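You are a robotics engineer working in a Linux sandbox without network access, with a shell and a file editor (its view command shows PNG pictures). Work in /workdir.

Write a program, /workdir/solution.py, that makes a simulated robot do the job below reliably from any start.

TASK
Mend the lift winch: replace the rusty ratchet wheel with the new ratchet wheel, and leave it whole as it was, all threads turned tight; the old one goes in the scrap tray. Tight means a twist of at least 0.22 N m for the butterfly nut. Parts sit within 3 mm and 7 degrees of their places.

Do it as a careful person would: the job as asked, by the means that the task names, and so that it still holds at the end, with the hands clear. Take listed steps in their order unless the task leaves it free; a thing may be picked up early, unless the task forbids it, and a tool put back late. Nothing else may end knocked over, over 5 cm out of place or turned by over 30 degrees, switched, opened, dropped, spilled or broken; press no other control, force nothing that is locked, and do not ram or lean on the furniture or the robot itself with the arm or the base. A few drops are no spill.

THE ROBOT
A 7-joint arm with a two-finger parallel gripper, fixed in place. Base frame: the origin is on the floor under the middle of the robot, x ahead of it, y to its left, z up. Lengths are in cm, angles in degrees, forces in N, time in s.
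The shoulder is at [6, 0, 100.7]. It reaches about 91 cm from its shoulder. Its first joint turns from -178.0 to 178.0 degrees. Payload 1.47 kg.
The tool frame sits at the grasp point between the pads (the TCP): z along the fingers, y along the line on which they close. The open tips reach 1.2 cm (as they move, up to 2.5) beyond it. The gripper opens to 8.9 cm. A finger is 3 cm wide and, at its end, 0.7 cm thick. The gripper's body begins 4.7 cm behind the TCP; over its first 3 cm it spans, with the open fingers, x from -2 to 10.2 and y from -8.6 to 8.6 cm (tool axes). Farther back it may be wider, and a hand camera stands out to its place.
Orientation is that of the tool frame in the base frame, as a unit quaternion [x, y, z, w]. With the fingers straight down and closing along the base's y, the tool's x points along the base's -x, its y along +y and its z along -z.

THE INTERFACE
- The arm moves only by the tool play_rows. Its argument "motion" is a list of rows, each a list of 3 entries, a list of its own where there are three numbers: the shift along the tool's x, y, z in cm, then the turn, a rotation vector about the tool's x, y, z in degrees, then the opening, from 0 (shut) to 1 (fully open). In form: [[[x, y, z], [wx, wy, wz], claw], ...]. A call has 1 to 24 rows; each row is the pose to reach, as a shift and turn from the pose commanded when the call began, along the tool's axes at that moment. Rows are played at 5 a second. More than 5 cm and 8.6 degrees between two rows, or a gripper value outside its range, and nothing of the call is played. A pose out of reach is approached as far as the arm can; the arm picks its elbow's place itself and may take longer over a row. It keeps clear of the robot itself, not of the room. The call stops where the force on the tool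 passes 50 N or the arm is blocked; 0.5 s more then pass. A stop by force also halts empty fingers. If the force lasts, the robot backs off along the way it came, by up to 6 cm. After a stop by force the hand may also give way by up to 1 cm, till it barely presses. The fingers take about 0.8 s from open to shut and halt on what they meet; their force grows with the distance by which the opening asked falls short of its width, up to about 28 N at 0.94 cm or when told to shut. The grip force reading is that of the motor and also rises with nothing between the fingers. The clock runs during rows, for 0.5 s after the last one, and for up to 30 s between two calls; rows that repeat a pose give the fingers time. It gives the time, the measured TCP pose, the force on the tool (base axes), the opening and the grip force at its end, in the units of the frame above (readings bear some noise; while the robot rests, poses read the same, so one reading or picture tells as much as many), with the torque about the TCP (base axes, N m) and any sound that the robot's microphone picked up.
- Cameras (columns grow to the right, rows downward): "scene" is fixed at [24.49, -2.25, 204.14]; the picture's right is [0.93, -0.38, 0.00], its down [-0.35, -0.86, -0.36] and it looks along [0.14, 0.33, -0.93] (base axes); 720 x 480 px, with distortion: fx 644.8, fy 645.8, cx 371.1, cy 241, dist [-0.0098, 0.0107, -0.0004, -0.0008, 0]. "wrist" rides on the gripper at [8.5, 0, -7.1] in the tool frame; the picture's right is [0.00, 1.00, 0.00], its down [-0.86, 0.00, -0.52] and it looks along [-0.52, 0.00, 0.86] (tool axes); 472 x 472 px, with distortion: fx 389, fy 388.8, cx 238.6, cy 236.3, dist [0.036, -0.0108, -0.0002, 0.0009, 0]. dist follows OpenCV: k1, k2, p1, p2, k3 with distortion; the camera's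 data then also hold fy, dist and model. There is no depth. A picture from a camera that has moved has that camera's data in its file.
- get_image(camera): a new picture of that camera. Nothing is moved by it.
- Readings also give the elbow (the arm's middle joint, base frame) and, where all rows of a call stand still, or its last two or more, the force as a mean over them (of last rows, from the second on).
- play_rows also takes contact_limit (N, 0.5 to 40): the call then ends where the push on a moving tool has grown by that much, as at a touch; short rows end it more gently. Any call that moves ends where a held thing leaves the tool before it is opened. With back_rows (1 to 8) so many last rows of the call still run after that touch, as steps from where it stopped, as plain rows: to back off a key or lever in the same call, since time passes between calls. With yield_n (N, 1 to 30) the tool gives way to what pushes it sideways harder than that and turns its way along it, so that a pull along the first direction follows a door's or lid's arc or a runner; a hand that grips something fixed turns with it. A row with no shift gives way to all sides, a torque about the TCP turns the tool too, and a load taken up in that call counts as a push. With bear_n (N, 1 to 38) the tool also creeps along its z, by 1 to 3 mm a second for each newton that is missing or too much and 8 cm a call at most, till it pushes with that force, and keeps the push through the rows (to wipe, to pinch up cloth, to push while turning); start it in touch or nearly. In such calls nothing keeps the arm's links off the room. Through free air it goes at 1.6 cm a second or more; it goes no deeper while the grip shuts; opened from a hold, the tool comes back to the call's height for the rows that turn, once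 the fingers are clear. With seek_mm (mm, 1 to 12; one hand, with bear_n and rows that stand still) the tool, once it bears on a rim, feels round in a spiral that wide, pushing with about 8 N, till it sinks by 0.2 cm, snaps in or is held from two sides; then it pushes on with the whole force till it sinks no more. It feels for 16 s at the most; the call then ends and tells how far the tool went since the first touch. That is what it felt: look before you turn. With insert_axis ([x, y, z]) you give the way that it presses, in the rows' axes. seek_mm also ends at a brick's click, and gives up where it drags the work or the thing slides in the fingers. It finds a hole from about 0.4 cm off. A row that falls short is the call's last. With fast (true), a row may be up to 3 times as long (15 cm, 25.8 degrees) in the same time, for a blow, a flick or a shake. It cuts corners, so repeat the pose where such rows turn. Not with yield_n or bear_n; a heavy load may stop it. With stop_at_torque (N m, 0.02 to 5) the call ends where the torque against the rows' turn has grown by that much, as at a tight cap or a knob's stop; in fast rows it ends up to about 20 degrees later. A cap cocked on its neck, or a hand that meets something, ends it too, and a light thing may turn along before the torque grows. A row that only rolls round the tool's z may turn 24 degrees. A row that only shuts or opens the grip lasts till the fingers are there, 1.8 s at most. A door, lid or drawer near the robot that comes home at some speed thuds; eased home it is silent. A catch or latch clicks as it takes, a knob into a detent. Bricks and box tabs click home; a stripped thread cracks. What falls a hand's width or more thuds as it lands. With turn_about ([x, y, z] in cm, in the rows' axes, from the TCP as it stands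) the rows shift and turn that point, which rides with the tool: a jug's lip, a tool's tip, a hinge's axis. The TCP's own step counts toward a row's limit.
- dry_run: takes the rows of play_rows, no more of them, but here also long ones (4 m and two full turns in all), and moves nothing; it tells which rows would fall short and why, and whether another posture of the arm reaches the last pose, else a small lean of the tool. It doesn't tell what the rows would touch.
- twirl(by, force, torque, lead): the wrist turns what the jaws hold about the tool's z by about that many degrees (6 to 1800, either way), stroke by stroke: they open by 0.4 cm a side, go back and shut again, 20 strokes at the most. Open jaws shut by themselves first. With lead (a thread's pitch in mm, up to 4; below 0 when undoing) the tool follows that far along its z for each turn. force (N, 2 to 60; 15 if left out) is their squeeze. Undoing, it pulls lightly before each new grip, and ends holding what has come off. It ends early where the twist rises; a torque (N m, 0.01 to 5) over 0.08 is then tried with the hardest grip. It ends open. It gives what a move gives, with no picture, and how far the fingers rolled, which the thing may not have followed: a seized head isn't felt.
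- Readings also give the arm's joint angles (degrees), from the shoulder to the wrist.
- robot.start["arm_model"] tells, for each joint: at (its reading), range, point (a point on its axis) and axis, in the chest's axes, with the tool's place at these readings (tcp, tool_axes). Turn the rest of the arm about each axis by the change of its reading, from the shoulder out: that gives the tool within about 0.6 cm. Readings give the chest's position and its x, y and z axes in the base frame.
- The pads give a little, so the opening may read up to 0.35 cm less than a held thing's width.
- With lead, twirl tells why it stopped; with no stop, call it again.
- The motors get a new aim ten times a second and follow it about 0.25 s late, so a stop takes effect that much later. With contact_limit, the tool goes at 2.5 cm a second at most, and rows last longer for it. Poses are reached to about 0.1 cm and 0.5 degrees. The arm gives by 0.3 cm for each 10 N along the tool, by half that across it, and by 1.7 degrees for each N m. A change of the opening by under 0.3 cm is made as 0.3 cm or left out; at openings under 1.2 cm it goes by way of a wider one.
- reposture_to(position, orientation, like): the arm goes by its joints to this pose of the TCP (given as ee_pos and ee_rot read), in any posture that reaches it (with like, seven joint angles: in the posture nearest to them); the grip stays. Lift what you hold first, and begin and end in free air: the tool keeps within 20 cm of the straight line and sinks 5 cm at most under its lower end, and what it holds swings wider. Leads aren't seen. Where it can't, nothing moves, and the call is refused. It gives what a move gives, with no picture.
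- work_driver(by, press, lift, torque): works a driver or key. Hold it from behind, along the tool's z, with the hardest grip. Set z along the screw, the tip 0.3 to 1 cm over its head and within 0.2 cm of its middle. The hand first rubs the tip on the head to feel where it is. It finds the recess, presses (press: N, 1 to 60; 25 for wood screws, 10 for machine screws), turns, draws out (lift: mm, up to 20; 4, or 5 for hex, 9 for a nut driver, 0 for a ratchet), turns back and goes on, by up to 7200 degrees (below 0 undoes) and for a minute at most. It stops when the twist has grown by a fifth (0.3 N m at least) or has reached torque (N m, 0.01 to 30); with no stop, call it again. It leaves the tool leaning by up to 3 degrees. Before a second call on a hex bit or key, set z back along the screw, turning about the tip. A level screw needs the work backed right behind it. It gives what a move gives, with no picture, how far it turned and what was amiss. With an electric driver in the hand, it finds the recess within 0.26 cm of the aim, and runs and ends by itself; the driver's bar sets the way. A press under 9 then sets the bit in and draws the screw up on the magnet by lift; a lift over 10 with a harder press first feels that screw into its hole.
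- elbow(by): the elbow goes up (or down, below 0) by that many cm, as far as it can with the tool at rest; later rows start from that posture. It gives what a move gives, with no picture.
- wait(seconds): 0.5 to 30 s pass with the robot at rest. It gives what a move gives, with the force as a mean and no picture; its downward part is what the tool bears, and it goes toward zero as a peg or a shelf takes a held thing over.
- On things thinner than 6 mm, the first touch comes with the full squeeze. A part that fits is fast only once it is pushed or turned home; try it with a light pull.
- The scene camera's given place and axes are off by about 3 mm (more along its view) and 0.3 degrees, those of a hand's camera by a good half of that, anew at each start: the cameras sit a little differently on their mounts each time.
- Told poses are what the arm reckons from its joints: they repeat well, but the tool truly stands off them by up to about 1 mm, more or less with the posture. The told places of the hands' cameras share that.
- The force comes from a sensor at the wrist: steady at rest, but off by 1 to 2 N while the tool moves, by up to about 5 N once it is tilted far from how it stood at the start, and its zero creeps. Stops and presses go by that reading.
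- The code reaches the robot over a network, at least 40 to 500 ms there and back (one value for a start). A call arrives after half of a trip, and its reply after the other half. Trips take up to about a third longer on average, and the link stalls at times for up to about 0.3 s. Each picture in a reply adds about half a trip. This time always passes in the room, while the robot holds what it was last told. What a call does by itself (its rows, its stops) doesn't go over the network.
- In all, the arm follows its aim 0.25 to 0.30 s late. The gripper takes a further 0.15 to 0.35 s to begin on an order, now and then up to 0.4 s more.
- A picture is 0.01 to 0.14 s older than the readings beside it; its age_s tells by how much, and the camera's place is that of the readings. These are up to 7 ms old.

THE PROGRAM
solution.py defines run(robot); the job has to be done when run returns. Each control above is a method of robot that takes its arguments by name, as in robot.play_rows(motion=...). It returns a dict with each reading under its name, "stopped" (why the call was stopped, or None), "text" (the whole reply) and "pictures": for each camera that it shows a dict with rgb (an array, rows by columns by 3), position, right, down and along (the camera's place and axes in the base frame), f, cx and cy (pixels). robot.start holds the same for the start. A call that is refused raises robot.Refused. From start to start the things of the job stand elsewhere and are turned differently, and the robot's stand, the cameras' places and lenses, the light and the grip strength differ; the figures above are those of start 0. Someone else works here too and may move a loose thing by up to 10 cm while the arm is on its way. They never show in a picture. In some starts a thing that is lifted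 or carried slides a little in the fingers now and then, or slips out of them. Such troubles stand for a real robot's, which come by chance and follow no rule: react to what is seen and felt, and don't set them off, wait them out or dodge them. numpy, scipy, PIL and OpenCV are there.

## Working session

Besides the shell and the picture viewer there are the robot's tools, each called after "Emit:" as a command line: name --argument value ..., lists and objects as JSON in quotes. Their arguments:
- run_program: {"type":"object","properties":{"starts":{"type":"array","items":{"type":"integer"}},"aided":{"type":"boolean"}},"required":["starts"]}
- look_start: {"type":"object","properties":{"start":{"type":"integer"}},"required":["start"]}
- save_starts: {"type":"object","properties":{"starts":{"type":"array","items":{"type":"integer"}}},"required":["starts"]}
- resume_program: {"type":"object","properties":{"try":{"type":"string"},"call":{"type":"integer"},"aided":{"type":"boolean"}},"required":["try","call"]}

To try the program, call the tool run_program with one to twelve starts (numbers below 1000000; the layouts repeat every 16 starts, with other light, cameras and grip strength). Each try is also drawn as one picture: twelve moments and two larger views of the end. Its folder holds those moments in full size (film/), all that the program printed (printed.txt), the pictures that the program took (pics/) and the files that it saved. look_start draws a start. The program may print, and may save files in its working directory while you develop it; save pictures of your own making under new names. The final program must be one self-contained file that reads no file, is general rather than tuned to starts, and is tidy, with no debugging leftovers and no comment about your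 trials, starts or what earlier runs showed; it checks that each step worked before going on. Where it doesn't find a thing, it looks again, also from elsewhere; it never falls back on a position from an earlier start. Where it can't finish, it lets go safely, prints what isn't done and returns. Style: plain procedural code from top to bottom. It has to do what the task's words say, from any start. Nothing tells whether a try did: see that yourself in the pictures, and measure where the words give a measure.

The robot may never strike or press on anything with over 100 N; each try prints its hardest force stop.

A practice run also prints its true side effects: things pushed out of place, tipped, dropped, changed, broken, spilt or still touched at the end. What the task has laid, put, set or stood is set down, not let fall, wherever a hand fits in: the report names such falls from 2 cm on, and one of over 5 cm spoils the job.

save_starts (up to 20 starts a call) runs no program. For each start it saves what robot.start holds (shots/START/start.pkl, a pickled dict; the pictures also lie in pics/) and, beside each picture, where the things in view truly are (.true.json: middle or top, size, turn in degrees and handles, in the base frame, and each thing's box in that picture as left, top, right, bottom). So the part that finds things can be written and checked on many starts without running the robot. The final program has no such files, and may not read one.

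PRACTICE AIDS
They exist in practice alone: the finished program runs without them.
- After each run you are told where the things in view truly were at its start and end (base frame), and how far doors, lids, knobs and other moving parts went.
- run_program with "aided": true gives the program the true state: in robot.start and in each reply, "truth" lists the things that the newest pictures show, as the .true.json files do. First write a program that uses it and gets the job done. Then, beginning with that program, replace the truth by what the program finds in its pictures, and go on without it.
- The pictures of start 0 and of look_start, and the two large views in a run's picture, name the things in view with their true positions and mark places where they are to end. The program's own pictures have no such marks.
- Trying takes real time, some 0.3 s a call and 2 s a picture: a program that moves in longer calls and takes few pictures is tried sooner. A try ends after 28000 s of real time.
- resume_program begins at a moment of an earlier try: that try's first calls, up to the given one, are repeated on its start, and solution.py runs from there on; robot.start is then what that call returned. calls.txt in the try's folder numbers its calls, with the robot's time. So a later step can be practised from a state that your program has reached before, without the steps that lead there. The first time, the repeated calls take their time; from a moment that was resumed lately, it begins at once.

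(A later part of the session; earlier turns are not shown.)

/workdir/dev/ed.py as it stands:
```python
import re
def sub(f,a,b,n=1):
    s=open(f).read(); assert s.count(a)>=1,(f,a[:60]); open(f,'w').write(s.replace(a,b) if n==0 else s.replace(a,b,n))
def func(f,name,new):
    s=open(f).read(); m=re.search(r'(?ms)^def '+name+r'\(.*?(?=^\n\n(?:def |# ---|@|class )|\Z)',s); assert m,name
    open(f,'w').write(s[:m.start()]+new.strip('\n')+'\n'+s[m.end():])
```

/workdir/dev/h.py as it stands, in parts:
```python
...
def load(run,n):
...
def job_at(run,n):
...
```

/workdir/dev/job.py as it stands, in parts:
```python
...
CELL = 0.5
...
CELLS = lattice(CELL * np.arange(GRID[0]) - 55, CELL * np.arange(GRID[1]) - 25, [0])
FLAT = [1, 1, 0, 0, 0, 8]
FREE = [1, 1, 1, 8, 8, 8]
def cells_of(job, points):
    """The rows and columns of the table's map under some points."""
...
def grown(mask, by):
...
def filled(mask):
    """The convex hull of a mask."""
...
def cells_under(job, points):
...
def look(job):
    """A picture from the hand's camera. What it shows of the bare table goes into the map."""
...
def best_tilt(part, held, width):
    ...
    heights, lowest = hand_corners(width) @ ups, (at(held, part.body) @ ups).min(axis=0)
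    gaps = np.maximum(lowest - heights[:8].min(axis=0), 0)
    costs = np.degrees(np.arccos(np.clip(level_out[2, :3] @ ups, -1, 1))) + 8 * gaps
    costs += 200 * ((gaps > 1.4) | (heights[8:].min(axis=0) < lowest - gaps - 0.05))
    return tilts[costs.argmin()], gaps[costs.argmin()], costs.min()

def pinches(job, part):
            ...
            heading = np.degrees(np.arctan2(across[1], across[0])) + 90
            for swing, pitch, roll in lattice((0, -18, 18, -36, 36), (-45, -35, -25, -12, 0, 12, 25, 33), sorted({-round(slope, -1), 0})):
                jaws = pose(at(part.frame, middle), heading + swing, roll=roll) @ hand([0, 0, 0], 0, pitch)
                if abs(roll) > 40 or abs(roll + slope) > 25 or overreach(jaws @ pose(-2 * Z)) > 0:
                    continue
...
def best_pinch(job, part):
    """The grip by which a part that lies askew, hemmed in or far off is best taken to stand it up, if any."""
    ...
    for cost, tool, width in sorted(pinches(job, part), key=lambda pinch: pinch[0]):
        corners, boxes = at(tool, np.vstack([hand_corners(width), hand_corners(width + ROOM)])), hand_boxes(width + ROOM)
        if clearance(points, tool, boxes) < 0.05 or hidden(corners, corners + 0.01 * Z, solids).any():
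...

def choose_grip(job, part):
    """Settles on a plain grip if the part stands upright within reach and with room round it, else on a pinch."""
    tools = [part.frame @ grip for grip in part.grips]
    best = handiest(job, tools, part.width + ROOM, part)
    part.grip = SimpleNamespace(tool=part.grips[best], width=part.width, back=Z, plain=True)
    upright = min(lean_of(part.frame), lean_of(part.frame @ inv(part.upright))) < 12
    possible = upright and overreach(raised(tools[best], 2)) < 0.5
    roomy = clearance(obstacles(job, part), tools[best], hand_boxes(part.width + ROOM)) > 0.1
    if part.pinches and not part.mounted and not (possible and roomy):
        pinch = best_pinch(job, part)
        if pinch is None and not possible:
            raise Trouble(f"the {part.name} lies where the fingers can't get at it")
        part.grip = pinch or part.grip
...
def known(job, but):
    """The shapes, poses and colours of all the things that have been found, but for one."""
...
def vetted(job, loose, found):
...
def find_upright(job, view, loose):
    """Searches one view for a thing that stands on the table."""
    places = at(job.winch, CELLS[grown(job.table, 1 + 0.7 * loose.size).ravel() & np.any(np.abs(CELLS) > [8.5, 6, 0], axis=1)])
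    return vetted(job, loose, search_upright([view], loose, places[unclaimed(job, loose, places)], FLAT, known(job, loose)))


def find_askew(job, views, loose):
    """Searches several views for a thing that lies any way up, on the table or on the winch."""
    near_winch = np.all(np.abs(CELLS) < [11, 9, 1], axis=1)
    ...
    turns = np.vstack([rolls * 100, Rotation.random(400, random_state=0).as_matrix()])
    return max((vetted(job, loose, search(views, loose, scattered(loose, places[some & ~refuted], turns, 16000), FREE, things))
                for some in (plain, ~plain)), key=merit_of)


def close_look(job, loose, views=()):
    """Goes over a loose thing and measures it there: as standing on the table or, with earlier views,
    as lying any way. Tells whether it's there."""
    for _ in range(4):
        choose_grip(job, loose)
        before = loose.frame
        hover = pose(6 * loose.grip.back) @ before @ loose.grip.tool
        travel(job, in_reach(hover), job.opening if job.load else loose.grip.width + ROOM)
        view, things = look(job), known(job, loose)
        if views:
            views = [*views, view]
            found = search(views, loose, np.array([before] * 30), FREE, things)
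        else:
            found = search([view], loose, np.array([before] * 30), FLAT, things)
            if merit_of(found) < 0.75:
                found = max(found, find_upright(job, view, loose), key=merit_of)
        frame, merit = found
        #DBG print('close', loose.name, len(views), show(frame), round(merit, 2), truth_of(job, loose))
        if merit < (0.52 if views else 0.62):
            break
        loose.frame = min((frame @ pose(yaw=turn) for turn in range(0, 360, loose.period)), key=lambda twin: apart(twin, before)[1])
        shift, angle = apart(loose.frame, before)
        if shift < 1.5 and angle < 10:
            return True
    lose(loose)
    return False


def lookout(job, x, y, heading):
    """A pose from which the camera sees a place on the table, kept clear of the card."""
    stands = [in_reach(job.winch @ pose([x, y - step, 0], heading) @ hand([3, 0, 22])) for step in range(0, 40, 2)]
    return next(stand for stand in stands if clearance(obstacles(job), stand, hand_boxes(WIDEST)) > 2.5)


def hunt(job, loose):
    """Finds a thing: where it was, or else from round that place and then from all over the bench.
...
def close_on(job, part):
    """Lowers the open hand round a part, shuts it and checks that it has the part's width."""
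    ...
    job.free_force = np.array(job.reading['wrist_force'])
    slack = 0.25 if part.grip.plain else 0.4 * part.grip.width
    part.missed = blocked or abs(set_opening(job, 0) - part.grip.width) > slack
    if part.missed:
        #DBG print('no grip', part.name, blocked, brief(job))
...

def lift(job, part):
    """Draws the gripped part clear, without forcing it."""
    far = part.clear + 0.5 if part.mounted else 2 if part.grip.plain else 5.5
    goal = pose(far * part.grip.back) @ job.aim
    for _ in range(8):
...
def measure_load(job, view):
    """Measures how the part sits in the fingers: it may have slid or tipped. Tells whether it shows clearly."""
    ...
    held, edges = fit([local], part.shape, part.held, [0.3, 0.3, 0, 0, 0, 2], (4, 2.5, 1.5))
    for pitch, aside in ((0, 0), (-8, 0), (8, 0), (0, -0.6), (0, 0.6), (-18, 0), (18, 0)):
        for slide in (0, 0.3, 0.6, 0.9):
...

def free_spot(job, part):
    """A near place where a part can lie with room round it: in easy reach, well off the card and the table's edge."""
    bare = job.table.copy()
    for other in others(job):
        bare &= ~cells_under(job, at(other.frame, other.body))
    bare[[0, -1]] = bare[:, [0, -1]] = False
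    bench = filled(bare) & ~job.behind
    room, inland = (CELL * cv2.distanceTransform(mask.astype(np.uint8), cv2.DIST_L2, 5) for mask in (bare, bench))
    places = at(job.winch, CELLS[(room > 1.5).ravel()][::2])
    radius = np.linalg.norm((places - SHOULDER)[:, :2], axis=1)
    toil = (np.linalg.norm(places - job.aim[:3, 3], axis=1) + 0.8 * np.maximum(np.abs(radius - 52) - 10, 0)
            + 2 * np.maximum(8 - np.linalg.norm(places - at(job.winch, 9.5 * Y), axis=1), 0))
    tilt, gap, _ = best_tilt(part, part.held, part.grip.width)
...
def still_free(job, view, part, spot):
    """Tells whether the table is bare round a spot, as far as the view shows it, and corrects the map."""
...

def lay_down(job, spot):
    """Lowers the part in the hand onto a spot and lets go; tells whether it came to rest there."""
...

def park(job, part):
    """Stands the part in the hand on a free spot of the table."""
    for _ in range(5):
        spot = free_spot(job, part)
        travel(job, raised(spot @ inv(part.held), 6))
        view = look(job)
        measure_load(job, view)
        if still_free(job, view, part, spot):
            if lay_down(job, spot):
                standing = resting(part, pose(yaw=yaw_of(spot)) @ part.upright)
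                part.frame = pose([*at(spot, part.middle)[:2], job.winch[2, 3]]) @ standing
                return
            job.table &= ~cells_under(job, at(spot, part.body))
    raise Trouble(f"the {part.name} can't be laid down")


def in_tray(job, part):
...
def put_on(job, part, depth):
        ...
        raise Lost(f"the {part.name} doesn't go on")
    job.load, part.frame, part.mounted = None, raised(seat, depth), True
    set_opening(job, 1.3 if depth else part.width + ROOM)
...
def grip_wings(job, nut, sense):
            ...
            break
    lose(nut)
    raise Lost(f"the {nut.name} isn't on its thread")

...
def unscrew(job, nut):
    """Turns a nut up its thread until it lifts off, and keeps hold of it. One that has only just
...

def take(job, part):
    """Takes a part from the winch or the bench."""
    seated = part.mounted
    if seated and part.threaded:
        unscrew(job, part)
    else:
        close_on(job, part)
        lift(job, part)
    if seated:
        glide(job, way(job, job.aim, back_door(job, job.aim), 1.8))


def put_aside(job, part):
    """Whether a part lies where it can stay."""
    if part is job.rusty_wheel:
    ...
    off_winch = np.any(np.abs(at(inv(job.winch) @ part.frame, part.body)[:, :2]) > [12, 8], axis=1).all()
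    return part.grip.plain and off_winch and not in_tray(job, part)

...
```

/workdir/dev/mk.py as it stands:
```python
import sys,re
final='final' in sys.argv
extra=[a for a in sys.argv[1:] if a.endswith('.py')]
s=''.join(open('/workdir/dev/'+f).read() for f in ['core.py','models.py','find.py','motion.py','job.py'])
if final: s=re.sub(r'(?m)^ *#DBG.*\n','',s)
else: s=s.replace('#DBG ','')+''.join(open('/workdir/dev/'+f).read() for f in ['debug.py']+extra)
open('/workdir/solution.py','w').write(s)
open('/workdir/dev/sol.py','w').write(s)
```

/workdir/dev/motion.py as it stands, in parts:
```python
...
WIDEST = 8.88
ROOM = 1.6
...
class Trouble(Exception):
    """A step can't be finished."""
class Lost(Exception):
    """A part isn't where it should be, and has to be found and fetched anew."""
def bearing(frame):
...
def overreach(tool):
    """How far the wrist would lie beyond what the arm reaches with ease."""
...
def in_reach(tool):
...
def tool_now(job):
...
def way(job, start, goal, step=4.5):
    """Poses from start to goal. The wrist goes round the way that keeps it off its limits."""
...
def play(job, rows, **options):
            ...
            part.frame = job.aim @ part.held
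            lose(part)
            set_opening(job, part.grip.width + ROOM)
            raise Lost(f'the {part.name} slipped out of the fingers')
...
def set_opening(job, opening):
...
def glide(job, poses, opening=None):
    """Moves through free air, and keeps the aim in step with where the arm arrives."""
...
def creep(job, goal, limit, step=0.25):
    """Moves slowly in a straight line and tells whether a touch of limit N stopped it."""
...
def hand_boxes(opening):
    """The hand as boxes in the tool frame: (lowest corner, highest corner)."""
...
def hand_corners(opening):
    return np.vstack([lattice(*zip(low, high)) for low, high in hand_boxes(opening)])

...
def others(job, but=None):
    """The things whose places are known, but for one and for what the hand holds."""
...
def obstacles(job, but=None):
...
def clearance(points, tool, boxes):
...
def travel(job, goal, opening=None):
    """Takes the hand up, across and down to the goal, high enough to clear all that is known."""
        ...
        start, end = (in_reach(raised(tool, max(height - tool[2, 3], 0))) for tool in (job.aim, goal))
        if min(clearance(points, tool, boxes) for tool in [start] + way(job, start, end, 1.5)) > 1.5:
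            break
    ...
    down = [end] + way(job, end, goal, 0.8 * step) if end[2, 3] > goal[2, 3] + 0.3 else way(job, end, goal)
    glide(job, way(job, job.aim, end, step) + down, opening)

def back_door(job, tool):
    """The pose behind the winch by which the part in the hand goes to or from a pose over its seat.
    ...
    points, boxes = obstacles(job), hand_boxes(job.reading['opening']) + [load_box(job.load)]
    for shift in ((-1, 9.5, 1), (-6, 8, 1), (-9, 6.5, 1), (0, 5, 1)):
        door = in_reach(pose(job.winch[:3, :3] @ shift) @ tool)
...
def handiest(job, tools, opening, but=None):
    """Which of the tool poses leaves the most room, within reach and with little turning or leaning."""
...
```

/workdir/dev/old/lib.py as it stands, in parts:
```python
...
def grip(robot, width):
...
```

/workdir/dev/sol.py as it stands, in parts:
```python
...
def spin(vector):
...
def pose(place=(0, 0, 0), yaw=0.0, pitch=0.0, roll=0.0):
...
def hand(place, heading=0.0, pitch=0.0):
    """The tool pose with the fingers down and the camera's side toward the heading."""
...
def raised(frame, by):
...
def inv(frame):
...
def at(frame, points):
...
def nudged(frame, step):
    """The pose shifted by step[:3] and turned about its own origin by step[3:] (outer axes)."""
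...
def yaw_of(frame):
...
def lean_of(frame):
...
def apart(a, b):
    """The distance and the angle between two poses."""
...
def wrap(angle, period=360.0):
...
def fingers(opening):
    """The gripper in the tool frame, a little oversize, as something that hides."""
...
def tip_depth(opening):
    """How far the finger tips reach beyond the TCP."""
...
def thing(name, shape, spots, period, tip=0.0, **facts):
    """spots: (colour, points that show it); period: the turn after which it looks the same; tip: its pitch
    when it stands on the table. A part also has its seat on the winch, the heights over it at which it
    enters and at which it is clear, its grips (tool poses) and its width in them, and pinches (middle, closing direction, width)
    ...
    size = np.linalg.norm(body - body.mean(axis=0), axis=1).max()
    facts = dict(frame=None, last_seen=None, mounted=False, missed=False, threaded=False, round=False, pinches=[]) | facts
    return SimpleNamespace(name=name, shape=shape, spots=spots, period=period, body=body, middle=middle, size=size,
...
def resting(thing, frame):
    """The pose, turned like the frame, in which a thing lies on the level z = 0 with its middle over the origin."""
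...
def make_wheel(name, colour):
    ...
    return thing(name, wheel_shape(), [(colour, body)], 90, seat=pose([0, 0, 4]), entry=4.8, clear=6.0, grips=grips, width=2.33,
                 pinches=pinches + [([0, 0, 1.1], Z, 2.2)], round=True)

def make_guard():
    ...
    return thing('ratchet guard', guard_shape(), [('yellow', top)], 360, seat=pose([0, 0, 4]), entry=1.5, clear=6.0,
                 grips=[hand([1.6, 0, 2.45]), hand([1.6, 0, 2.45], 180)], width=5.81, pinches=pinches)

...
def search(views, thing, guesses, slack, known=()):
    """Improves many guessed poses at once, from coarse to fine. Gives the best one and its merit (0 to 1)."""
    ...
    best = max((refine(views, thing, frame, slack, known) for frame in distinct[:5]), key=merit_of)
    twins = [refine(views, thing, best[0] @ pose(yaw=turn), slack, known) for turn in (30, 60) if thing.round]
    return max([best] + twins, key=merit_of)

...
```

View /workdir/dev/v.png

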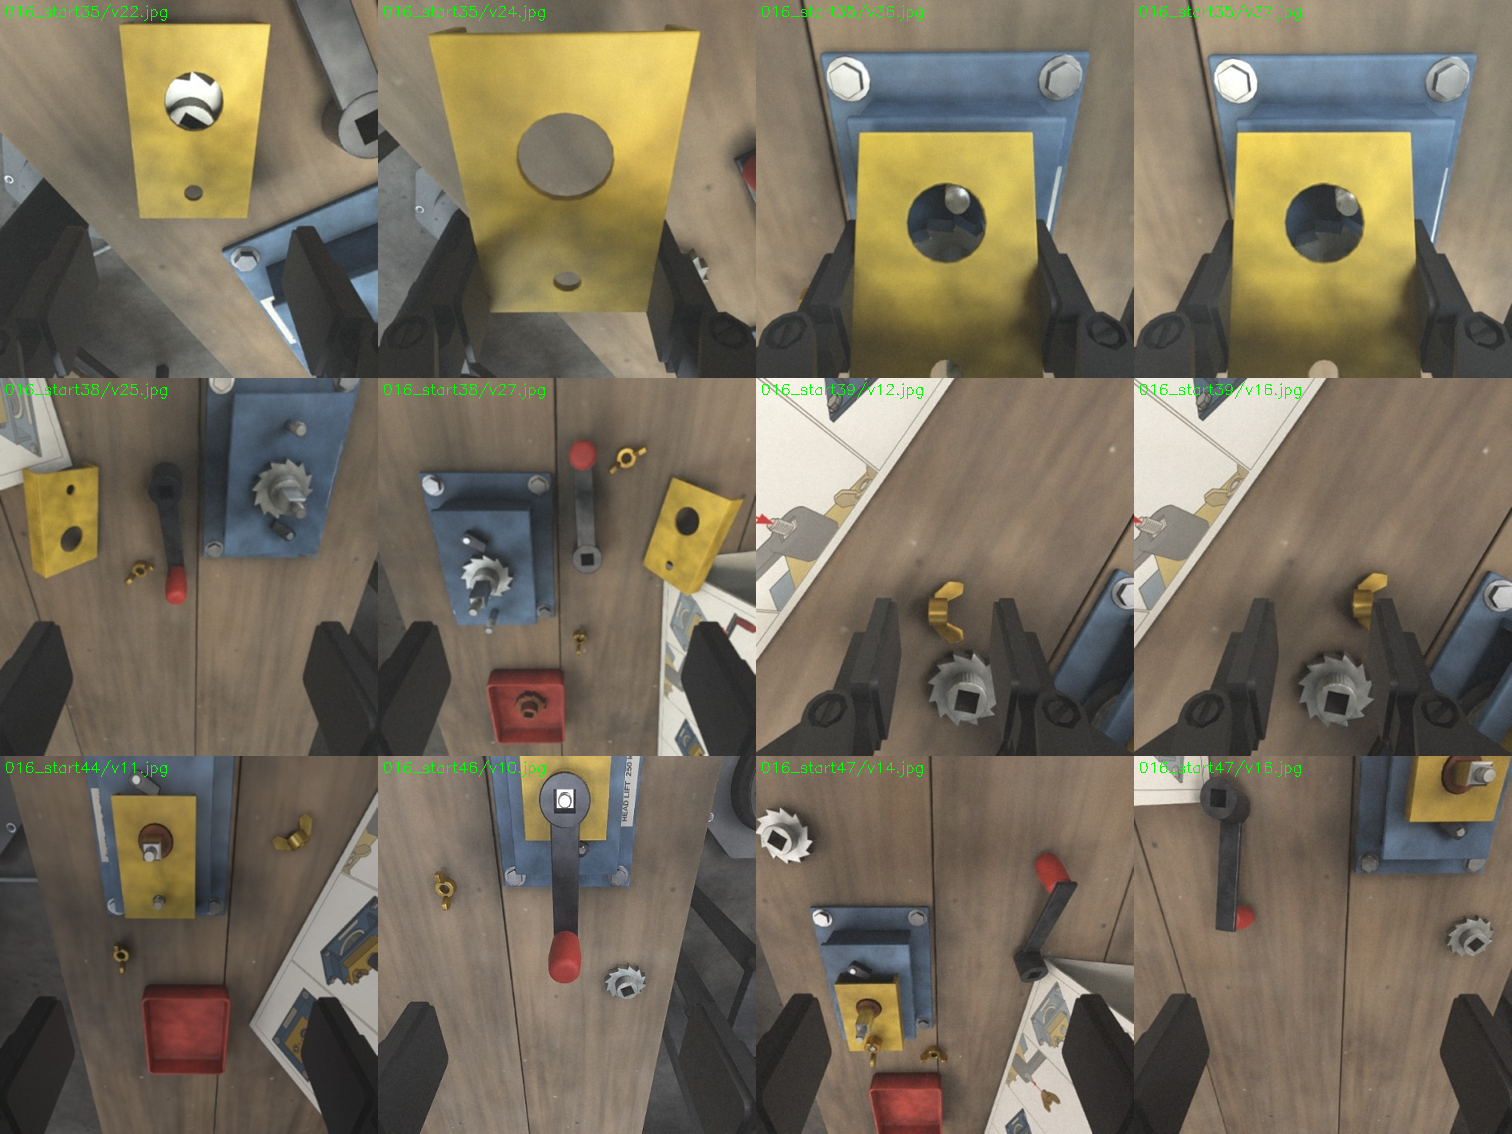

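```bash
cd /workdir/dev; python3 - <<'E'
from ed import *
# lookalike poses
sub('find.py',"""    twins = [refine(views, thing, best[0] @ pose(yaw=turn), slack, known) for turn in (30, 60) if thing.round]
    return max([best] + twins, key=merit_of)""","""    return max([best] + [refine(views, thing, best[0] @ twin, slack, known) for twin in thing.twins], key=merit_of)""")
sub('models.py',"missed=False, threaded=False, round=False, pinches=[])","fallen=False, threaded=False, round=False, pinches=[], twins=[])")
sub('models.py',"[([0, 0, 1.1], Z, 2.2)], round=True)","[([0, 0, 1.1], Z, 2.2)], round=True, twins=[pose(yaw=30), pose(yaw=60)])")
sub('models.py',"width=5.81, pinches=pinches)","width=5.81, pinches=pinches, twins=[pose(3.2 * X, 180)])")
sub('models.py',"""tip: its pitch
    when it stands on the table.""","""tip: its pitch
    when it stands on the table; twins: poses in which it looks nearly the same.""")
# rows
func('motion.py','play','''
def playable(job, rows):
    """The rows, with steps put in where one lies too far from the one before."""
    out, last = [], job.aim
    for goal, opening in rows:
        shift, angle = apart(last, goal)
        rolls = shift < 1e-6 and np.allclose(last[:3, 2], goal[:3, 2])
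        count = int(np.ceil(max(shift / 4.9, angle / (23.95 if rolls else 8.5), 1)))
        step = np.append((goal - last)[:3, 3], Rotation.from_matrix(goal[:3, :3] @ last[:3, :3].T).as_rotvec(degrees=True))
        out += [(nudged(last, step * k / count), opening) for k in range(1, count + 1)]
        last = goal
    return out


def play(job, rows, **options):
    """Plays rows of (tool pose, opening) and tells whether they were stopped."""
    stopped = False
    while rows and not stopped:
        rows = playable(job, rows)
        batch, rows, motion = rows[:24], rows[24:], []
        for goal, opening in batch:
            step = inv(job.aim) @ goal
            motion.append([step[:3, 3].round(4).tolist(),
                           Rotation.from_matrix(step[:3, :3]).as_rotvec(degrees=True).round(4).tolist(),
                           float(np.clip(opening / WIDEST, 0, 1))])
        job.reading = job.robot.play_rows(motion=motion, **options)
        job.aim, job.opening = batch[-1]
        stopped = bool(job.reading['stopped'])
        if stopped or apart(job.aim, tool_now(job))[0] > 0.6 or 'out of reach' in job.reading['text']:
            job.aim = tool_now(job)
        #DBG log_play(job, motion, options)
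        if job.load and (job.reading['opening'] < 0.7 * job.load.grip.width or 'left the tool' in str(job.reading['stopped'])):
            part, job.load = job.load, None
            part.frame = job.aim @ part.held
            lose(part, fallen=True)
            set_opening(job, part.grip.width + ROOM)
            raise Lost(f'the {part.name} slipped out of the fingers')
    return stopped
''')
func('motion.py','lose','''
def lose(thing, fallen=False):
    """Forgets where a thing is, and notes where to start looking for it. A fallen one may lie any way up."""
    if thing.frame is not None:
        thing.last_seen = at(thing.frame, thing.middle)
    thing.frame, thing.mounted, thing.fallen = None, False, fallen or thing.fallen
''')
sub('motion.py',"""        if min(clearance(points, tool, boxes) for tool in [start] + way(job, start, end, 1.5)) > 1.5:""","""        if min(clearance(points, in_reach(tool), boxes) for tool in [start] + way(job, start, end, 1.5)) > 1.5:""")
sub('motion.py',"""    glide(job, way(job, job.aim, end, step) + down, opening)""","""    glide(job, [in_reach(tool) for tool in way(job, job.aim, end, step)] + down, opening)""")
sub('motion.py',"((-1, 9.5, 1), (-6, 8, 1), (-9, 6.5, 1), (0, 5, 1))","((-7, 8, 1), (-4, 9, 1), (0, 9.5, 1), (0, 5, 1))")
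sub('job.py',"at(job.winch, 9.5 * Y)","at(job.winch, [-6, 8, 0])")
sub('job.py',"sorted({-round(slope, -1), 0})","sorted({np.clip(-round(slope, -1), -40, 40), 0})")
sub('job.py',"if abs(roll) > 40 or abs(roll + slope) > 25","if abs(roll + slope) > 25")
func('job.py','choose_grip','''
def choose_grip(job, part):
    """Settles on a plain grip if the part stands upright within reach and with room round it,
    else on a pinch, or on none."""
    tools = [part.frame @ grip for grip in part.grips]
    best = handiest(job, tools, part.width + ROOM, part)
    part.grip = SimpleNamespace(tool=part.grips[best], width=part.width, back=Z, plain=True)
    upright = min(lean_of(part.frame), lean_of(part.frame @ inv(part.upright))) < 12
    roomy = clearance(obstacles(job, part), tools[best], hand_boxes(part.width + ROOM)) > 0.1
    if part.pinches and not part.mounted and not (upright and roomy and overreach(raised(tools[best], 2)) < 0.5):
        part.grip = best_pinch(job, part)
''')
sub('job.py',"""    places = at(job.winch, CELLS[grown(job.table, 1 + 0.7 * loose.size).ravel() & np.any(np.abs(CELLS) > [8.5, 6, 0], axis=1)])
""","""    off_winch = np.any(np.abs(CELLS) > [8.5, 6, 0], axis=1)
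    places = at(job.winch, CELLS[(grown(job.table, 1 + 0.7 * loose.size) & ~job.behind).ravel() & off_winch])
""")
sub('job.py','''def find_askew(job, views, loose):
    """Searches several views for a thing that lies any way up, on the table or on the winch."""''','''def find_askew(job, views, loose, guesses):
    """Searches several views for a thing that lies any way up, on the table, on the winch or near the guesses."""''')
sub('job.py',"""    return max((vetted(job, loose, search(views, loose, scattered(loose, places[some & ~refuted], turns, 16000), FREE, things))
                for some in (plain, ~plain)), key=merit_of)""","""    starts = [scattered(loose, places[some & ~refuted], turns, 16000) for some in (plain, ~plain)] + [np.array(guesses * 10)]
    return max((vetted(job, loose, search(views, loose, frames, FREE, things)) for frames in starts), key=merit_of)""")
func('job.py','close_look','''
def close_look(job, loose, views=()):
    """Goes over a loose thing and measures it there: as standing on the table or, with earlier views,
    as lying any way. Tells whether it's there."""
    for _ in range(4):
        choose_grip(job, loose)
        if loose.grip is None:
            return bool(views)
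        before = loose.frame
        hover = pose(6 * loose.grip.back) @ before @ loose.grip.tool
        travel(job, in_reach(hover), job.opening if job.load else loose.grip.width + ROOM)
        view, things = look(job), known(job, loose)
        if views:
            views = [*views, view]
            found = search(views, loose, np.array([before] * 30), FREE, things)
        else:
            found = search([view], loose, np.array([before] * 30), FLAT, things)
            if merit_of(found) < 0.75:
                found = max(found, find_upright(job, view, loose), key=merit_of)
        frame, merit = found
        #DBG print('close', loose.name, len(views), show(frame), round(merit, 2), truth_of(job, loose))
        if merit < (0.52 if views else 0.62):
            return False
        twins = [frame @ pose(yaw=turn) for turn in range(0, 360, loose.period)]
        loose.frame = min(twins, key=lambda twin: apart(twin, before)[1])
        shift, angle = apart(loose.frame, before)
        if shift < 1.5 and angle < 10:
            return True
    return False


def standing(job, thing, frame):
    """The pose in which a thing stands upright on the table, placed and turned like a frame."""
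    return pose([*at(frame, thing.middle)[:2], job.winch[2, 3]]) @ resting(thing, pose(yaw=yaw_of(frame)) @ thing.upright)
''')
func('job.py','hunt','''
def confirm(job, loose, frame, views=()):
    """Takes a close look at a thing that seems to have a pose, and forgets the pose if it isn't there."""
    loose.frame = frame
    if views:
        shift, angle = apart(frame, standing(job, loose, frame))
        if shift < 0.25 and angle < 4 and confirm(job, loose, standing(job, loose, frame)):
            return True
        loose.frame = frame
    if close_look(job, loose, views):
        loose.fallen = bool(views)
        return True
    lose(loose)
    return False


def hunt(job, loose):
    """Finds a thing: where it was, or else from round that place and then from all over the bench.
    It is taken to stand upright; if it has fallen or isn't found so, it is measured from several sides."""
    if not loose.fallen and loose.frame is not None and confirm(job, loose, loose.frame):
        return
    lose(loose)
    here = at(inv(job.winch), loose.last_seen)[:2]
    elsewhere = [(-9, 0), (8, 0), (-27, 0), (24, 0), (-15, 18), (-33, 18), (-45, 3), (33, 6)]
    for x, y in [here] + sorted(elsewhere, key=lambda place: np.linalg.norm(place - here)):
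        views, guesses = [], []
        for heading in sorted((0, 90, 180), reverse=abs(wrap(yaw_of(inv(job.winch) @ job.aim))) > 90):
            travel(job, lookout(job, x, y, heading), job.opening if job.load else WIDEST)
            views.append(look(job))
            frame, merit = find_upright(job, views[-1], loose)
            #DBG print('hunt', loose.name, show(frame), round(merit, 2), truth_of(job, loose))
            if merit > 0.62 and not loose.fallen and confirm(job, loose, frame):
                return
            guesses += [frame] * (merit > 0.3)
        frame, merit = find_askew(job, views, loose, guesses)
        #DBG print('askew', loose.name, show(frame), round(merit, 2), truth_of(job, loose))
        if merit > 0.52 and confirm(job, loose, frame, views):
            return
    raise Trouble(f"the {loose.name} can't be found")
''')
sub('job.py',"""    slack = 0.25 if part.grip.plain else 0.4 * part.grip.width
    part.missed = blocked or abs(set_opening(job, 0) - part.grip.width) > slack
    if part.missed:""","""    slack = 0.25 if part.grip.plain else 0.55 * part.grip.width
    if blocked or abs(set_opening(job, 0) - part.grip.width) > slack:""")
sub('job.py',"""        lose(part)
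        raise Lost(f'the fingers missed""","""        lose(part, fallen=True)
        raise Lost(f'the fingers missed""")
sub('job.py',"""def lift(job, part):
    \"\"\"Draws the gripped part clear, without forcing it.\"\"\"
    far = part.clear + 0.5 if part.mounted else 2 if part.grip.plain else 5.5
    goal""","""def lift(job, part, far):
    \"\"\"Draws the gripped part clear, without forcing it.\"\"\"
    goal""")
sub('job.py',"(-18, 0), (18, 0)):","(-18, 0), (18, 0), (-32, 0), (32, 0)):")
sub('job.py','''def free_spot(job, part):
    """A near place where a part can lie with room round it: in easy reach, well off the card and the table's edge."""
    bare = job.table.copy()
    for other in others(job):
        bare &= ~cells_under(job, at(other.frame, other.body))
    bare[[0, -1]] = bare[:, [0, -1]] = False
    bench = filled(bare) & ~job.behind
    room, inland = (CELL * cv2.distanceTransform(mask.astype(np.uint8), cv2.DIST_L2, 5) for mask in (bare, bench))
''','''def bench_room(job, part):
    """For each cell of the map: how far the table is bare round it, and how far it is from the card and the edge."""
    bare = job.table | cells_under(job, at(part.frame, part.body)) * (part is not job.load) & ~job.behind
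    for other in others(job, part):
        bare &= ~cells_under(job, at(other.frame, other.body))
    bare[[0, -1]] = bare[:, [0, -1]] = False
    return [CELL * cv2.distanceTransform(mask.astype(np.uint8), cv2.DIST_L2, 5) for mask in (bare, filled(bare) & ~job.behind)]


def push_free(job, part):
    """Pushes a part that can't be gripped where it lies toward open table, with the shut fingers."""
    room, inland = bench_room(job, part)
    points, body, boxes = obstacles(job, part), at(part.frame, part.body), hand_boxes(0.2)
    both, middle, pushes = np.vstack([points, body]), np.append(body.mean(axis=0)[:2], body[:, 2].min()), []
    for angle, turn, pitch in lattice(range(0, 360, 30), range(-120, 121, 60), (0, -30)):
        ahead, tool = spin(angle * Z) @ X, hand(middle, bearing(part.frame) + turn, pitch)
        tool = raised(tool, middle[2] + 0.4 - at(tool, hand_corners(0.2))[:, 2].min())
        back = next(far for far in np.arange(1, 40, 0.5) if clearance(body, pose(-far * ahead) @ tool, boxes) > 0.4)
        start, end = pose(-back * ahead) @ tool, pose((5.5 - back) * ahead) @ tool
        cells = cells_of(job, body + 5 * ahead)
        cost = (0.3 * np.linalg.norm(middle + 5 * ahead - at(job.winch, [-14, 5, 0])) - 0.03 * pitch + 0.3 * back
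                - 2 * min(room[cells].mean(), 4) - min(inland[cells].mean(), 8))
        if max(overreach(raised(start, 6)), overreach(end)) < 0 and (inland[cells].min() > 2 or ahead @ job.winch[:3, 1] > -0.3):
            pushes.append((cost, start, end))
    for _, start, end in sorted(pushes, key=lambda push: push[0]):
        if (all(clearance(both, raised(start, up), boxes) > 0.3 for up in range(0, 14, 2))
                and all(clearance(points, tool, boxes) > 0.3 for tool in way(job, start, end, 1))):
            #DBG print('push', part.name, show(inv(job.winch) @ start), show(inv(job.winch) @ end))
            travel(job, raised(start, 6), 0)
            if not creep(job, start, 4, 0.5):
                creep(job, end, 8, 0.5)
                creep(job, pose(0.2 * (start - end)[:3, 3]) @ raised(job.aim, 3), 8, 0.5)
            lose(part, fallen=True)
            raise Lost(f'the {part.name} had to be pushed free first')
    raise Trouble(f"the {part.name} lies where the fingers can't get at it")


def free_spot(job, part):
    """A near place where a part can lie with room round it: in easy reach, well off the card and the table's edge."""
    room, inland = bench_room(job, part)
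''')
func('job.py','lay_down','''
def lay_down(job, spot, slack=1.2):
    """Lowers the part in the hand onto a spot and lets go; tells whether it came to rest there."""
    part = job.load
    goal = spot @ inv(part.held)
    glide(job, way(job, job.aim, raised(goal, slack + 1.8), 3))
    touched = creep(job, raised(goal, 0.4 - slack), 3.5, 0.3)
    #DBG print('lay', part.name, touched, job.aim[2, 3] - goal[2, 3], truth_of(job, part))
    if not touched or job.aim[2, 3] > goal[2, 3] + slack:
        glide(job, way(job, job.aim, raised(goal, 6), 3))
        return False
    job.load, part.frame, part.fallen = None, spot, False
    set_opening(job, part.grip.width + ROOM)
    return True
''')
func('job.py','park','''
def park(job, part):
    """Stands the part in the hand on a free spot of the table."""
    for _ in range(5):
        spot = free_spot(job, part)
        travel(job, raised(spot @ inv(part.held), 6))
        view = look(job)
        clearly = measure_load(job, view)
        if still_free(job, view, part, spot):
            if lay_down(job, spot, 1.2 if clearly else 3):
                part.frame, part.fallen = standing(job, part, spot), not clearly or lean_of(spot @ inv(part.upright)) > 35
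                return
            job.table &= ~cells_under(job, at(spot, part.body))
    raise Trouble(f"the {part.name} can't be laid down")
''')
sub('job.py',"""                lose(part)
                raise Lost(f"the {part.name} isn't in the tray")""","""                lose(part, fallen=True)
                raise Lost(f"the {part.name} isn't in the tray")""")
sub('job.py',"""        lose(part)
        raise Lost(f"the {part.name} isn't on its seat")""","""        lose(part, fallen=True)
        raise Lost(f"the {part.name} isn't on its seat")""")
sub('job.py',"""    lose(nut)
""","""    lose(nut, fallen=True)
""")
func('job.py','take','''
def take(job, part):
    """Takes a part from the bench, or from the winch and off it."""
    if part.grip is None:
        push_free(job, part)
    aloft = part.grip.plain and part.frame[2, 3] > job.winch[2, 3] + 3
    if part.mounted and part.threaded:
        unscrew(job, part)
    else:
        close_on(job, part)
        lift(job, part, job.winch[2, 3] + 10.5 - part.frame[2, 3] if aloft else 2 if part.grip.plain else 5.5)
    if aloft:
        glide(job, way(job, job.aim, back_door(job, job.aim), 1.8))
''')
sub('job.py',"    return part.grip.plain and off_winch and not in_tray(job, part)","    return part.grip and part.grip.plain and off_winch and not in_tray(job, part)")
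sub('job.py',"""    job.load, part.frame, part.mounted = None, raised(seat, depth), True""","""    job.load, part.frame, part.mounted, part.fallen = None, raised(seat, depth), True, False""")
E
python3 mk.py drop.py; cat > t15.py <<'E'
from h import *
import sol,time
def rec(run,ns,name):
    job,v=job_at(run,ns[-1]); part=getattr(job,name); part.frame=None
    views=[load(run,n)[0] for n in ns]
    t=time.time()
    g=[f for f,m in (find_upright(job,v,part) for v in views) if m>0.3]
    f,m=find_askew(job,views,part,g); print(run,name,show(inv(job.winch)@f),round(m,2),round(time.time()-t,1))
    part.frame=f; t=time.time(); choose_grip(job,part); print('  grip',part.grip and part.grip.plain,round(time.time()-t,1))
    t=time.time()
    try: push_free(job,part)
    except Trouble as e: print(e)
    except AttributeError: pass
    print('  ',round(time.time()-t,1))
rec('016_start38',[25,26,27],'guard')
rec('016_start46',[8,9,10],'crank')
rec('016_start47',[14,15,16],'crank')
rec('016_start39',[9,10,11],'guard_nut')
rec('016_start35',[21,22],'guard')
E
python3 t15.py
```

```text
016_start38 guard [-4.82 19.53  2.38] ypr [-9.6  0.2 55.9] 0.9 9.2
pinch ratchet guard none
  grip None 0.5
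push ratchet guard [ 1.88 12.89  2.82] ypr [-27.7   0.  180. ] [-2.02 16.77  2.82] ypr [-27.7   0.  180. ]Traceback (most recent call last):
  File "/workdir/dev/t15.py", line 15, in <module>
    rec('016_start38',[25,26,27],'guard')
    ~~~^^^^^^^^^^^^^^^^^^^^^^^^^^^^^^^^^^
  File "/workdir/dev/t15.py", line 11, in rec
    try: push_free(job,part)
         ~~~~~~~~~^^^^^^^^^^
  File "/workdir/dev/sol.py", line 1263, in push_free
    travel(job, raised(start, 6), 0)
    ~~~~~~^^^^^^^^^^^^^^^^^^^^^^^^^^
  File "/workdir/dev/sol.py", line 769, in travel
    glide(job, [in_reach(tool) for tool in way(job, job.aim, end, step)] + down, opening)
    ~~~~~^^^^^^^^^^^^^^^^^^^^^^^^^^^^^^^^^^^^^^^^^^^^^^^^^^^^^^^^^^^^^^^^^^^^^^^^^^^^^^^^
  File "/workdir/dev/sol.py", line 681, in glide
    if play(job, [(tool, job.opening if opening is None else opening) for tool in poses]):
       ~~~~^^^^^^^^^^^^^^^^^^^^^^^^^^^^^^^^^^^^^^^^^^^^^^^^^^^^^^^^^^^^^^^^^^^^^^^^^^^^^^
  File "/workdir/dev/sol.py", line 1705, in play
    if d.rng is None: d.rng=np.random.default_rng(int(abs(sum(job.robot.start['ee_pos'])*1000+job.robot.start['pictures']['scene']['f']*10))+SEED)
                                                                                              ~~~~~~~~~~~~~~~^^^^^^^^^^^^
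KeyError: 'pictures'
```

```bash
cd /workdir/dev; python3 mk.py; python3 t15.py
```

```text
016_start38 guard [-4.82 19.53  2.38] ypr [-9.6  0.2 55.9] 0.9 9.3
pinch ratchet guard none
  grip None 0.5
push ratchet guard [ 1.88 12.89  2.82] ypr [-27.7   0.  180. ] [-2.02 16.77  2.82] ypr [-27.7   0.  180. ]
   0.3
016_start46 crank [0.06 0.04 6.76] ypr [-0.1 -3.1 -0.8] 0.86 6.4
  grip True 0.0
push crank [-0.85 -3.46  9.54] ypr [-28.8   0.  180. ] [-4.74  0.43  9.54] ypr [-28.8   0.  180. ]
   0.2
016_start47 crank [-1.76 16.92  3.01] ypr [ -6.8  20.7 168.4] 0.88 6.0
pinch crank [80.83 14.96 77.03] ypr [155.1  33.  180. ] 2.24 in hand [-0.65  0.02  1.86] [ 0.  62.3] 81 [-0. -0.  1.]
  grip False 0.2
push crank [-6.66 22.52  3.37] ypr [ 92.9 -30.  180. ] [-6.65 17.02  3.37] ypr [ 92.9 -30.  180. ]
   0.3
016_start39 guard_nut [ 0.89 14.93  0.76] ypr [-152.9  -10.4  -90.7] 0.89 8.5
pinch guard's nut [59.09 52.67 77.21] ypr [-18.3 -25.  180. ] 2.08 in hand [-1.1   0.13  2.22] [ 0.3 47.8] 40 [0. 0. 1.]
  grip False 0.1
push guard's nut [-0.79 16.16  3.25] ypr [150.4 -30.  180. ] [ 3.12 12.28  3.25] ypr [150.4 -30.  180. ]
   0.1
016_start35 guard [-18.56  -2.15   0.6 ] ypr [-30.6  -0.2  -0.4] 0.94 4.1
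pinch ratchet guard [23.92 47.08 76.99] ypr [104.7   0.  180. ] 5.81 in hand [3.29 0.01 0.65] [0. 0.] -8 [-0. -0.  1.]
  grip False 0.3
push ratchet guard [-9.   -5.19  3.91] ypr [116.9 -30.  180. ] [-14.3   -3.74   3.91] ypr [116.9 -30.  180. ]
   0.6
```

```bash
cd /workdir/dev; python3 - <<'E'
from ed import *
func('motion.py','hand_boxes','''
def hand_boxes(opening, gap=0.0):
    """The hand as boxes in the tool frame, (lowest corner, highest corner), with a gap left between the fingers."""
    half, tip = opening / 2, tip_depth(opening)
    layers = ((1.6, 0.9, tip), (1.7, 1.5, tip - 1.5), (2, 2.8, tip - 3.4), (2.2, 4.3, tip - 4.9))
    jaws = [([-x, y0, -12], [x, y1, z]) for x, out, z in layers for y0, y1 in ((gap / 2, half + out), (-half - out, -gap / 2))]
    return jaws + [([-2.2, -half, -12], [2.2, half, -4.6]), ([0, -2.6, -30], [10.8, 2.6, -4.6]), ([-7.5, -6, -40], [5, 6, -7.7])]
''')
sub('motion.py',"for low, high in hand_boxes(opening)])","for low, high in hand_boxes(opening, opening)])")
sub('job.py',"heights[:8]","heights[:16]"); sub('job.py',"heights[8:]","heights[16:]")
sub('job.py',"hand_corners(width + ROOM)])), hand_boxes(width + ROOM)","hand_corners(width + ROOM)])), hand_boxes(width + ROOM, width)")
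sub('job.py',"tools[best], hand_boxes(part.width + ROOM)) > 0.1","tools[best], hand_boxes(part.width + ROOM, part.width)) > 0.1")
E
python3 mk.py; cat >> t15.py <<'E'
rec('016_start35',[16,18,19],'guard')
E
python3 t15.py | grep -v push; python3 t14.py | tail -4; sed -i 's/^SEED=2/SEED=3/' drop.py; python3 mk.py drop.py
```

```text
016_start38 guard [-4.82 19.53  2.38] ypr [-9.6  0.2 55.9] 0.9 8.9
pinch ratchet guard none
  grip None 0.6
   0.4
016_start46 crank [0.06 0.04 6.76] ypr [-0.1 -3.1 -0.8] 0.86 5.9
  grip True 0.0
   0.3
016_start47 crank [-1.76 16.92  3.01] ypr [ -6.8  20.7 168.4] 0.88 5.5
pinch crank [80.83 14.96 77.03] ypr [155.1  33.  180. ] 2.24 in hand [-0.65  0.02  1.86] [ 0.  62.3] 81 [-0. -0.  1.]
  grip False 0.2
   0.5
016_start39 guard_nut [ 0.89 14.93  0.76] ypr [-152.9  -10.4  -90.7] 0.89 7.8
pinch guard's nut [59.09 52.67 77.21] ypr [-18.3 -25.  180. ] 2.08 in hand [-1.1   0.13  2.22] [ 0.3 47.8] 40 [0. 0. 1.]
  grip False 0.2
   0.2
016_start35 guard [-18.56  -2.15   0.6 ] ypr [-30.6  -0.2  -0.4] 0.94 3.9
  grip True 0.0
   1.0
016_start35 guard [-0.2   0.12  4.57] ypr [-11.2 -10.5   0.3] 0.97 9.3
  grip True 0.0
   1.1
014_start17 crank door [-7.   8.  11.5]
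   spot [-21.66   8.     0.32] ypr [  0.  -12.8   0. ] 66 0.2
014_start17 guard's nut door [-2.4  8.   8.6]
   spot [-14.   4.   0.] ypr [171.6   0.    0. ] 61 0.2
```

```bash
cd /workdir; ls; ls dev; wc -l solution.py dev/*.py; tail -60 solution.py
```

```text
dev
pics
runs
shots
solution.py
start0
core.py
dbg.py
debug.py
drop.py
ed.py
find.py
fix0.pkl
h.py
job.py
mk.py
models.py
mont.py
motion.py
old
scenes0.png
scenes1.png
scenes2.png
scenes3.png
sol.py
summ.py
t10.py
t11.py
t12.py
t13.py
t14.py
t15.py
t5.py
t8.py
t9.py
tl.py
v.png
v2.png
v3.png
  1723 solution.py
   284 dev/core.py
    49 dev/dbg.py
    36 dev/debug.py
    25 dev/drop.py
     6 dev/ed.py
   146 dev/find.py
    34 dev/h.py
   870 dev/job.py
     8 dev/mk.py
   141 dev/models.py
     8 dev/mont.py
   221 dev/motion.py
  1723 dev/sol.py
    17 dev/summ.py
    10 dev/t10.py
    16 dev/t11.py
    13 dev/t12.py
     9 dev/t13.py
    13 dev/t14.py
    20 dev/t15.py
    20 dev/t5.py
    13 dev/t8.py
    18 dev/t9.py
     5 dev/tl.py
  5428 total

import pickle, sys, traceback
np.set_printoptions(precision=2, suppress=True, linewidth=200)
COUNT=[0]; LAST=[]
import builtins, os
LOG=sys.stdout if os.getcwd().endswith('/dev') else open('log.txt','a',buffering=1)
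def print(*a,**k):
    builtins.print(*a,**k,file=LOG)
    if LOG is not sys.stdout and str(a[0]).startswith(('Stopped','The new','Beginning')): builtins.print(*a,**k)
def brief(job):
    r=job.reading
    return f"t={r['time']} p={r['ee_pos']} yaw={yaw_of(tool_now(job)):.1f} F={r['wrist_force']} T={r['torque']} op={r['opening']} j={np.round(r['joint angles']).astype(int).tolist()}".replace(', ',',')
def show(fr):
    if fr is None: return 'None'
    return f"{np.round(fr[:3,3],2)} ypr {np.round(Rotation.from_matrix(fr[:3,:3]).as_euler('ZYX',degrees=True),1)}"
def truth_of(job,part):
    key={'crank':'crank','ratchet guard':'guard','new wheel':'new','rusty wheel':'rusty','scrap tray':'tray'}.get(part.name,'nut')
    return [(t.get('centre'), t['yaw'], t.get('tilt')) for t in job.reading.get('truth', []) if key in t['name']] or ''
def log_play(job,motion,options):
    r=job.reading
    extra=[l for l in r['text'].split('\n') if not l.split(':')[0] in ('time','ee_pos','ee_rot','wrist_force','torque','opening','grip_force','joint angles','elbow','chest position','chest axes') and not l.startswith('joints allow') and not l.startswith('truth')]
    with open('plays.txt','a') as f:
        f.write(f"{len(motion)} {options} {brief(job)} err={(tool_now(job)-job.aim)[:3,3].round(2)} load={job.load.name if job.load else None} {extra}\n")
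    for l in extra:
        if 'force on the tool changed' not in l and 'torque grew' not in l and 'mean' not in l and 'stops so far' not in l: print('   !!', r['time'], l[:200])
def log_look(job,picture):
    COUNT[0]+=1
    state={k:v for k,v in job.reading.items() if k!='pictures'}
    know=dict(winch=job.winch,fix=job.fix,tint=job.tint,table=job.table,card=job.card,load=job.load.name if job.load else None,things={t.name:dict(frame=t.frame,mounted=t.mounted,held=getattr(t,'held',None),grip=getattr(t,'grip',None)) for t in job.things})
    pickle.dump(dict(pictures={'wrist':picture},state=state,know=know),open(f'v{COUNT[0]:02d}.pkl','wb'))
    cv2.imwrite(f'v{COUNT[0]:02d}.jpg',picture['rgb'][:,:,::-1],[1,92])
    print(f'   [v{COUNT[0]:02d}] t={job.reading["time"]}')
def log_map(job,name,card):
    im=np.dstack([card*200,job.table*160,card*200]).astype(np.uint8).transpose(1,0,2)[::-1]
    cv2.imwrite(name+'.png',cv2.resize(im,None,fx=3,fy=3,interpolation=cv2.INTER_NEAREST))

SEED=3; CHANCE=0.5
DROP=SimpleNamespace(rng=None,load=None,left=None,count={},grip=None)
_play=play
def play(job,rows,**options):
    d=DROP
    if d.rng is None: d.rng=np.random.default_rng(int(abs(sum(job.robot.start['ee_pos'])*1000+job.robot.start['pictures']['scene']['f']*10))+SEED)
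    if job.load is None: d.load=None
    elif d.load is None:
        d.load=job.load; d.left=None
        if d.count.get(job.load.name,0)<2 and d.rng.random()<CHANCE:
            d.left=d.rng.uniform(1.5,16) if d.rng.random()<0.65 else d.rng.uniform(16,42)
    if job.load and d.left is not None:
        last=job.aim
        for k,(tool,op) in enumerate(rows):
            d.left-=apart(last,tool)[0]; last=tool
            if d.left<0 and k<18 and op==0:
                part=job.load; d.left=None; d.count[part.name]=d.count.get(part.name,0)+1
                some=rows[k:k+2]; wide=min(job.reading['opening']+1.2,8.88)
                rows=rows[:k]+[(t,wide) for t,_ in some]+[(some[-1][0],wide)]*2+[(some[-1][0],0)]*4
                print('DROP',part.name,at(inv(job.winch)@tool@part.held,[0,0,0]).round(1),'plain' if part.grip.plain else 'pinch',job.reading['time'])
                _play(job,rows)
                print('not dropped')
                return True if options else False
    return _play(job,rows,**options)
```

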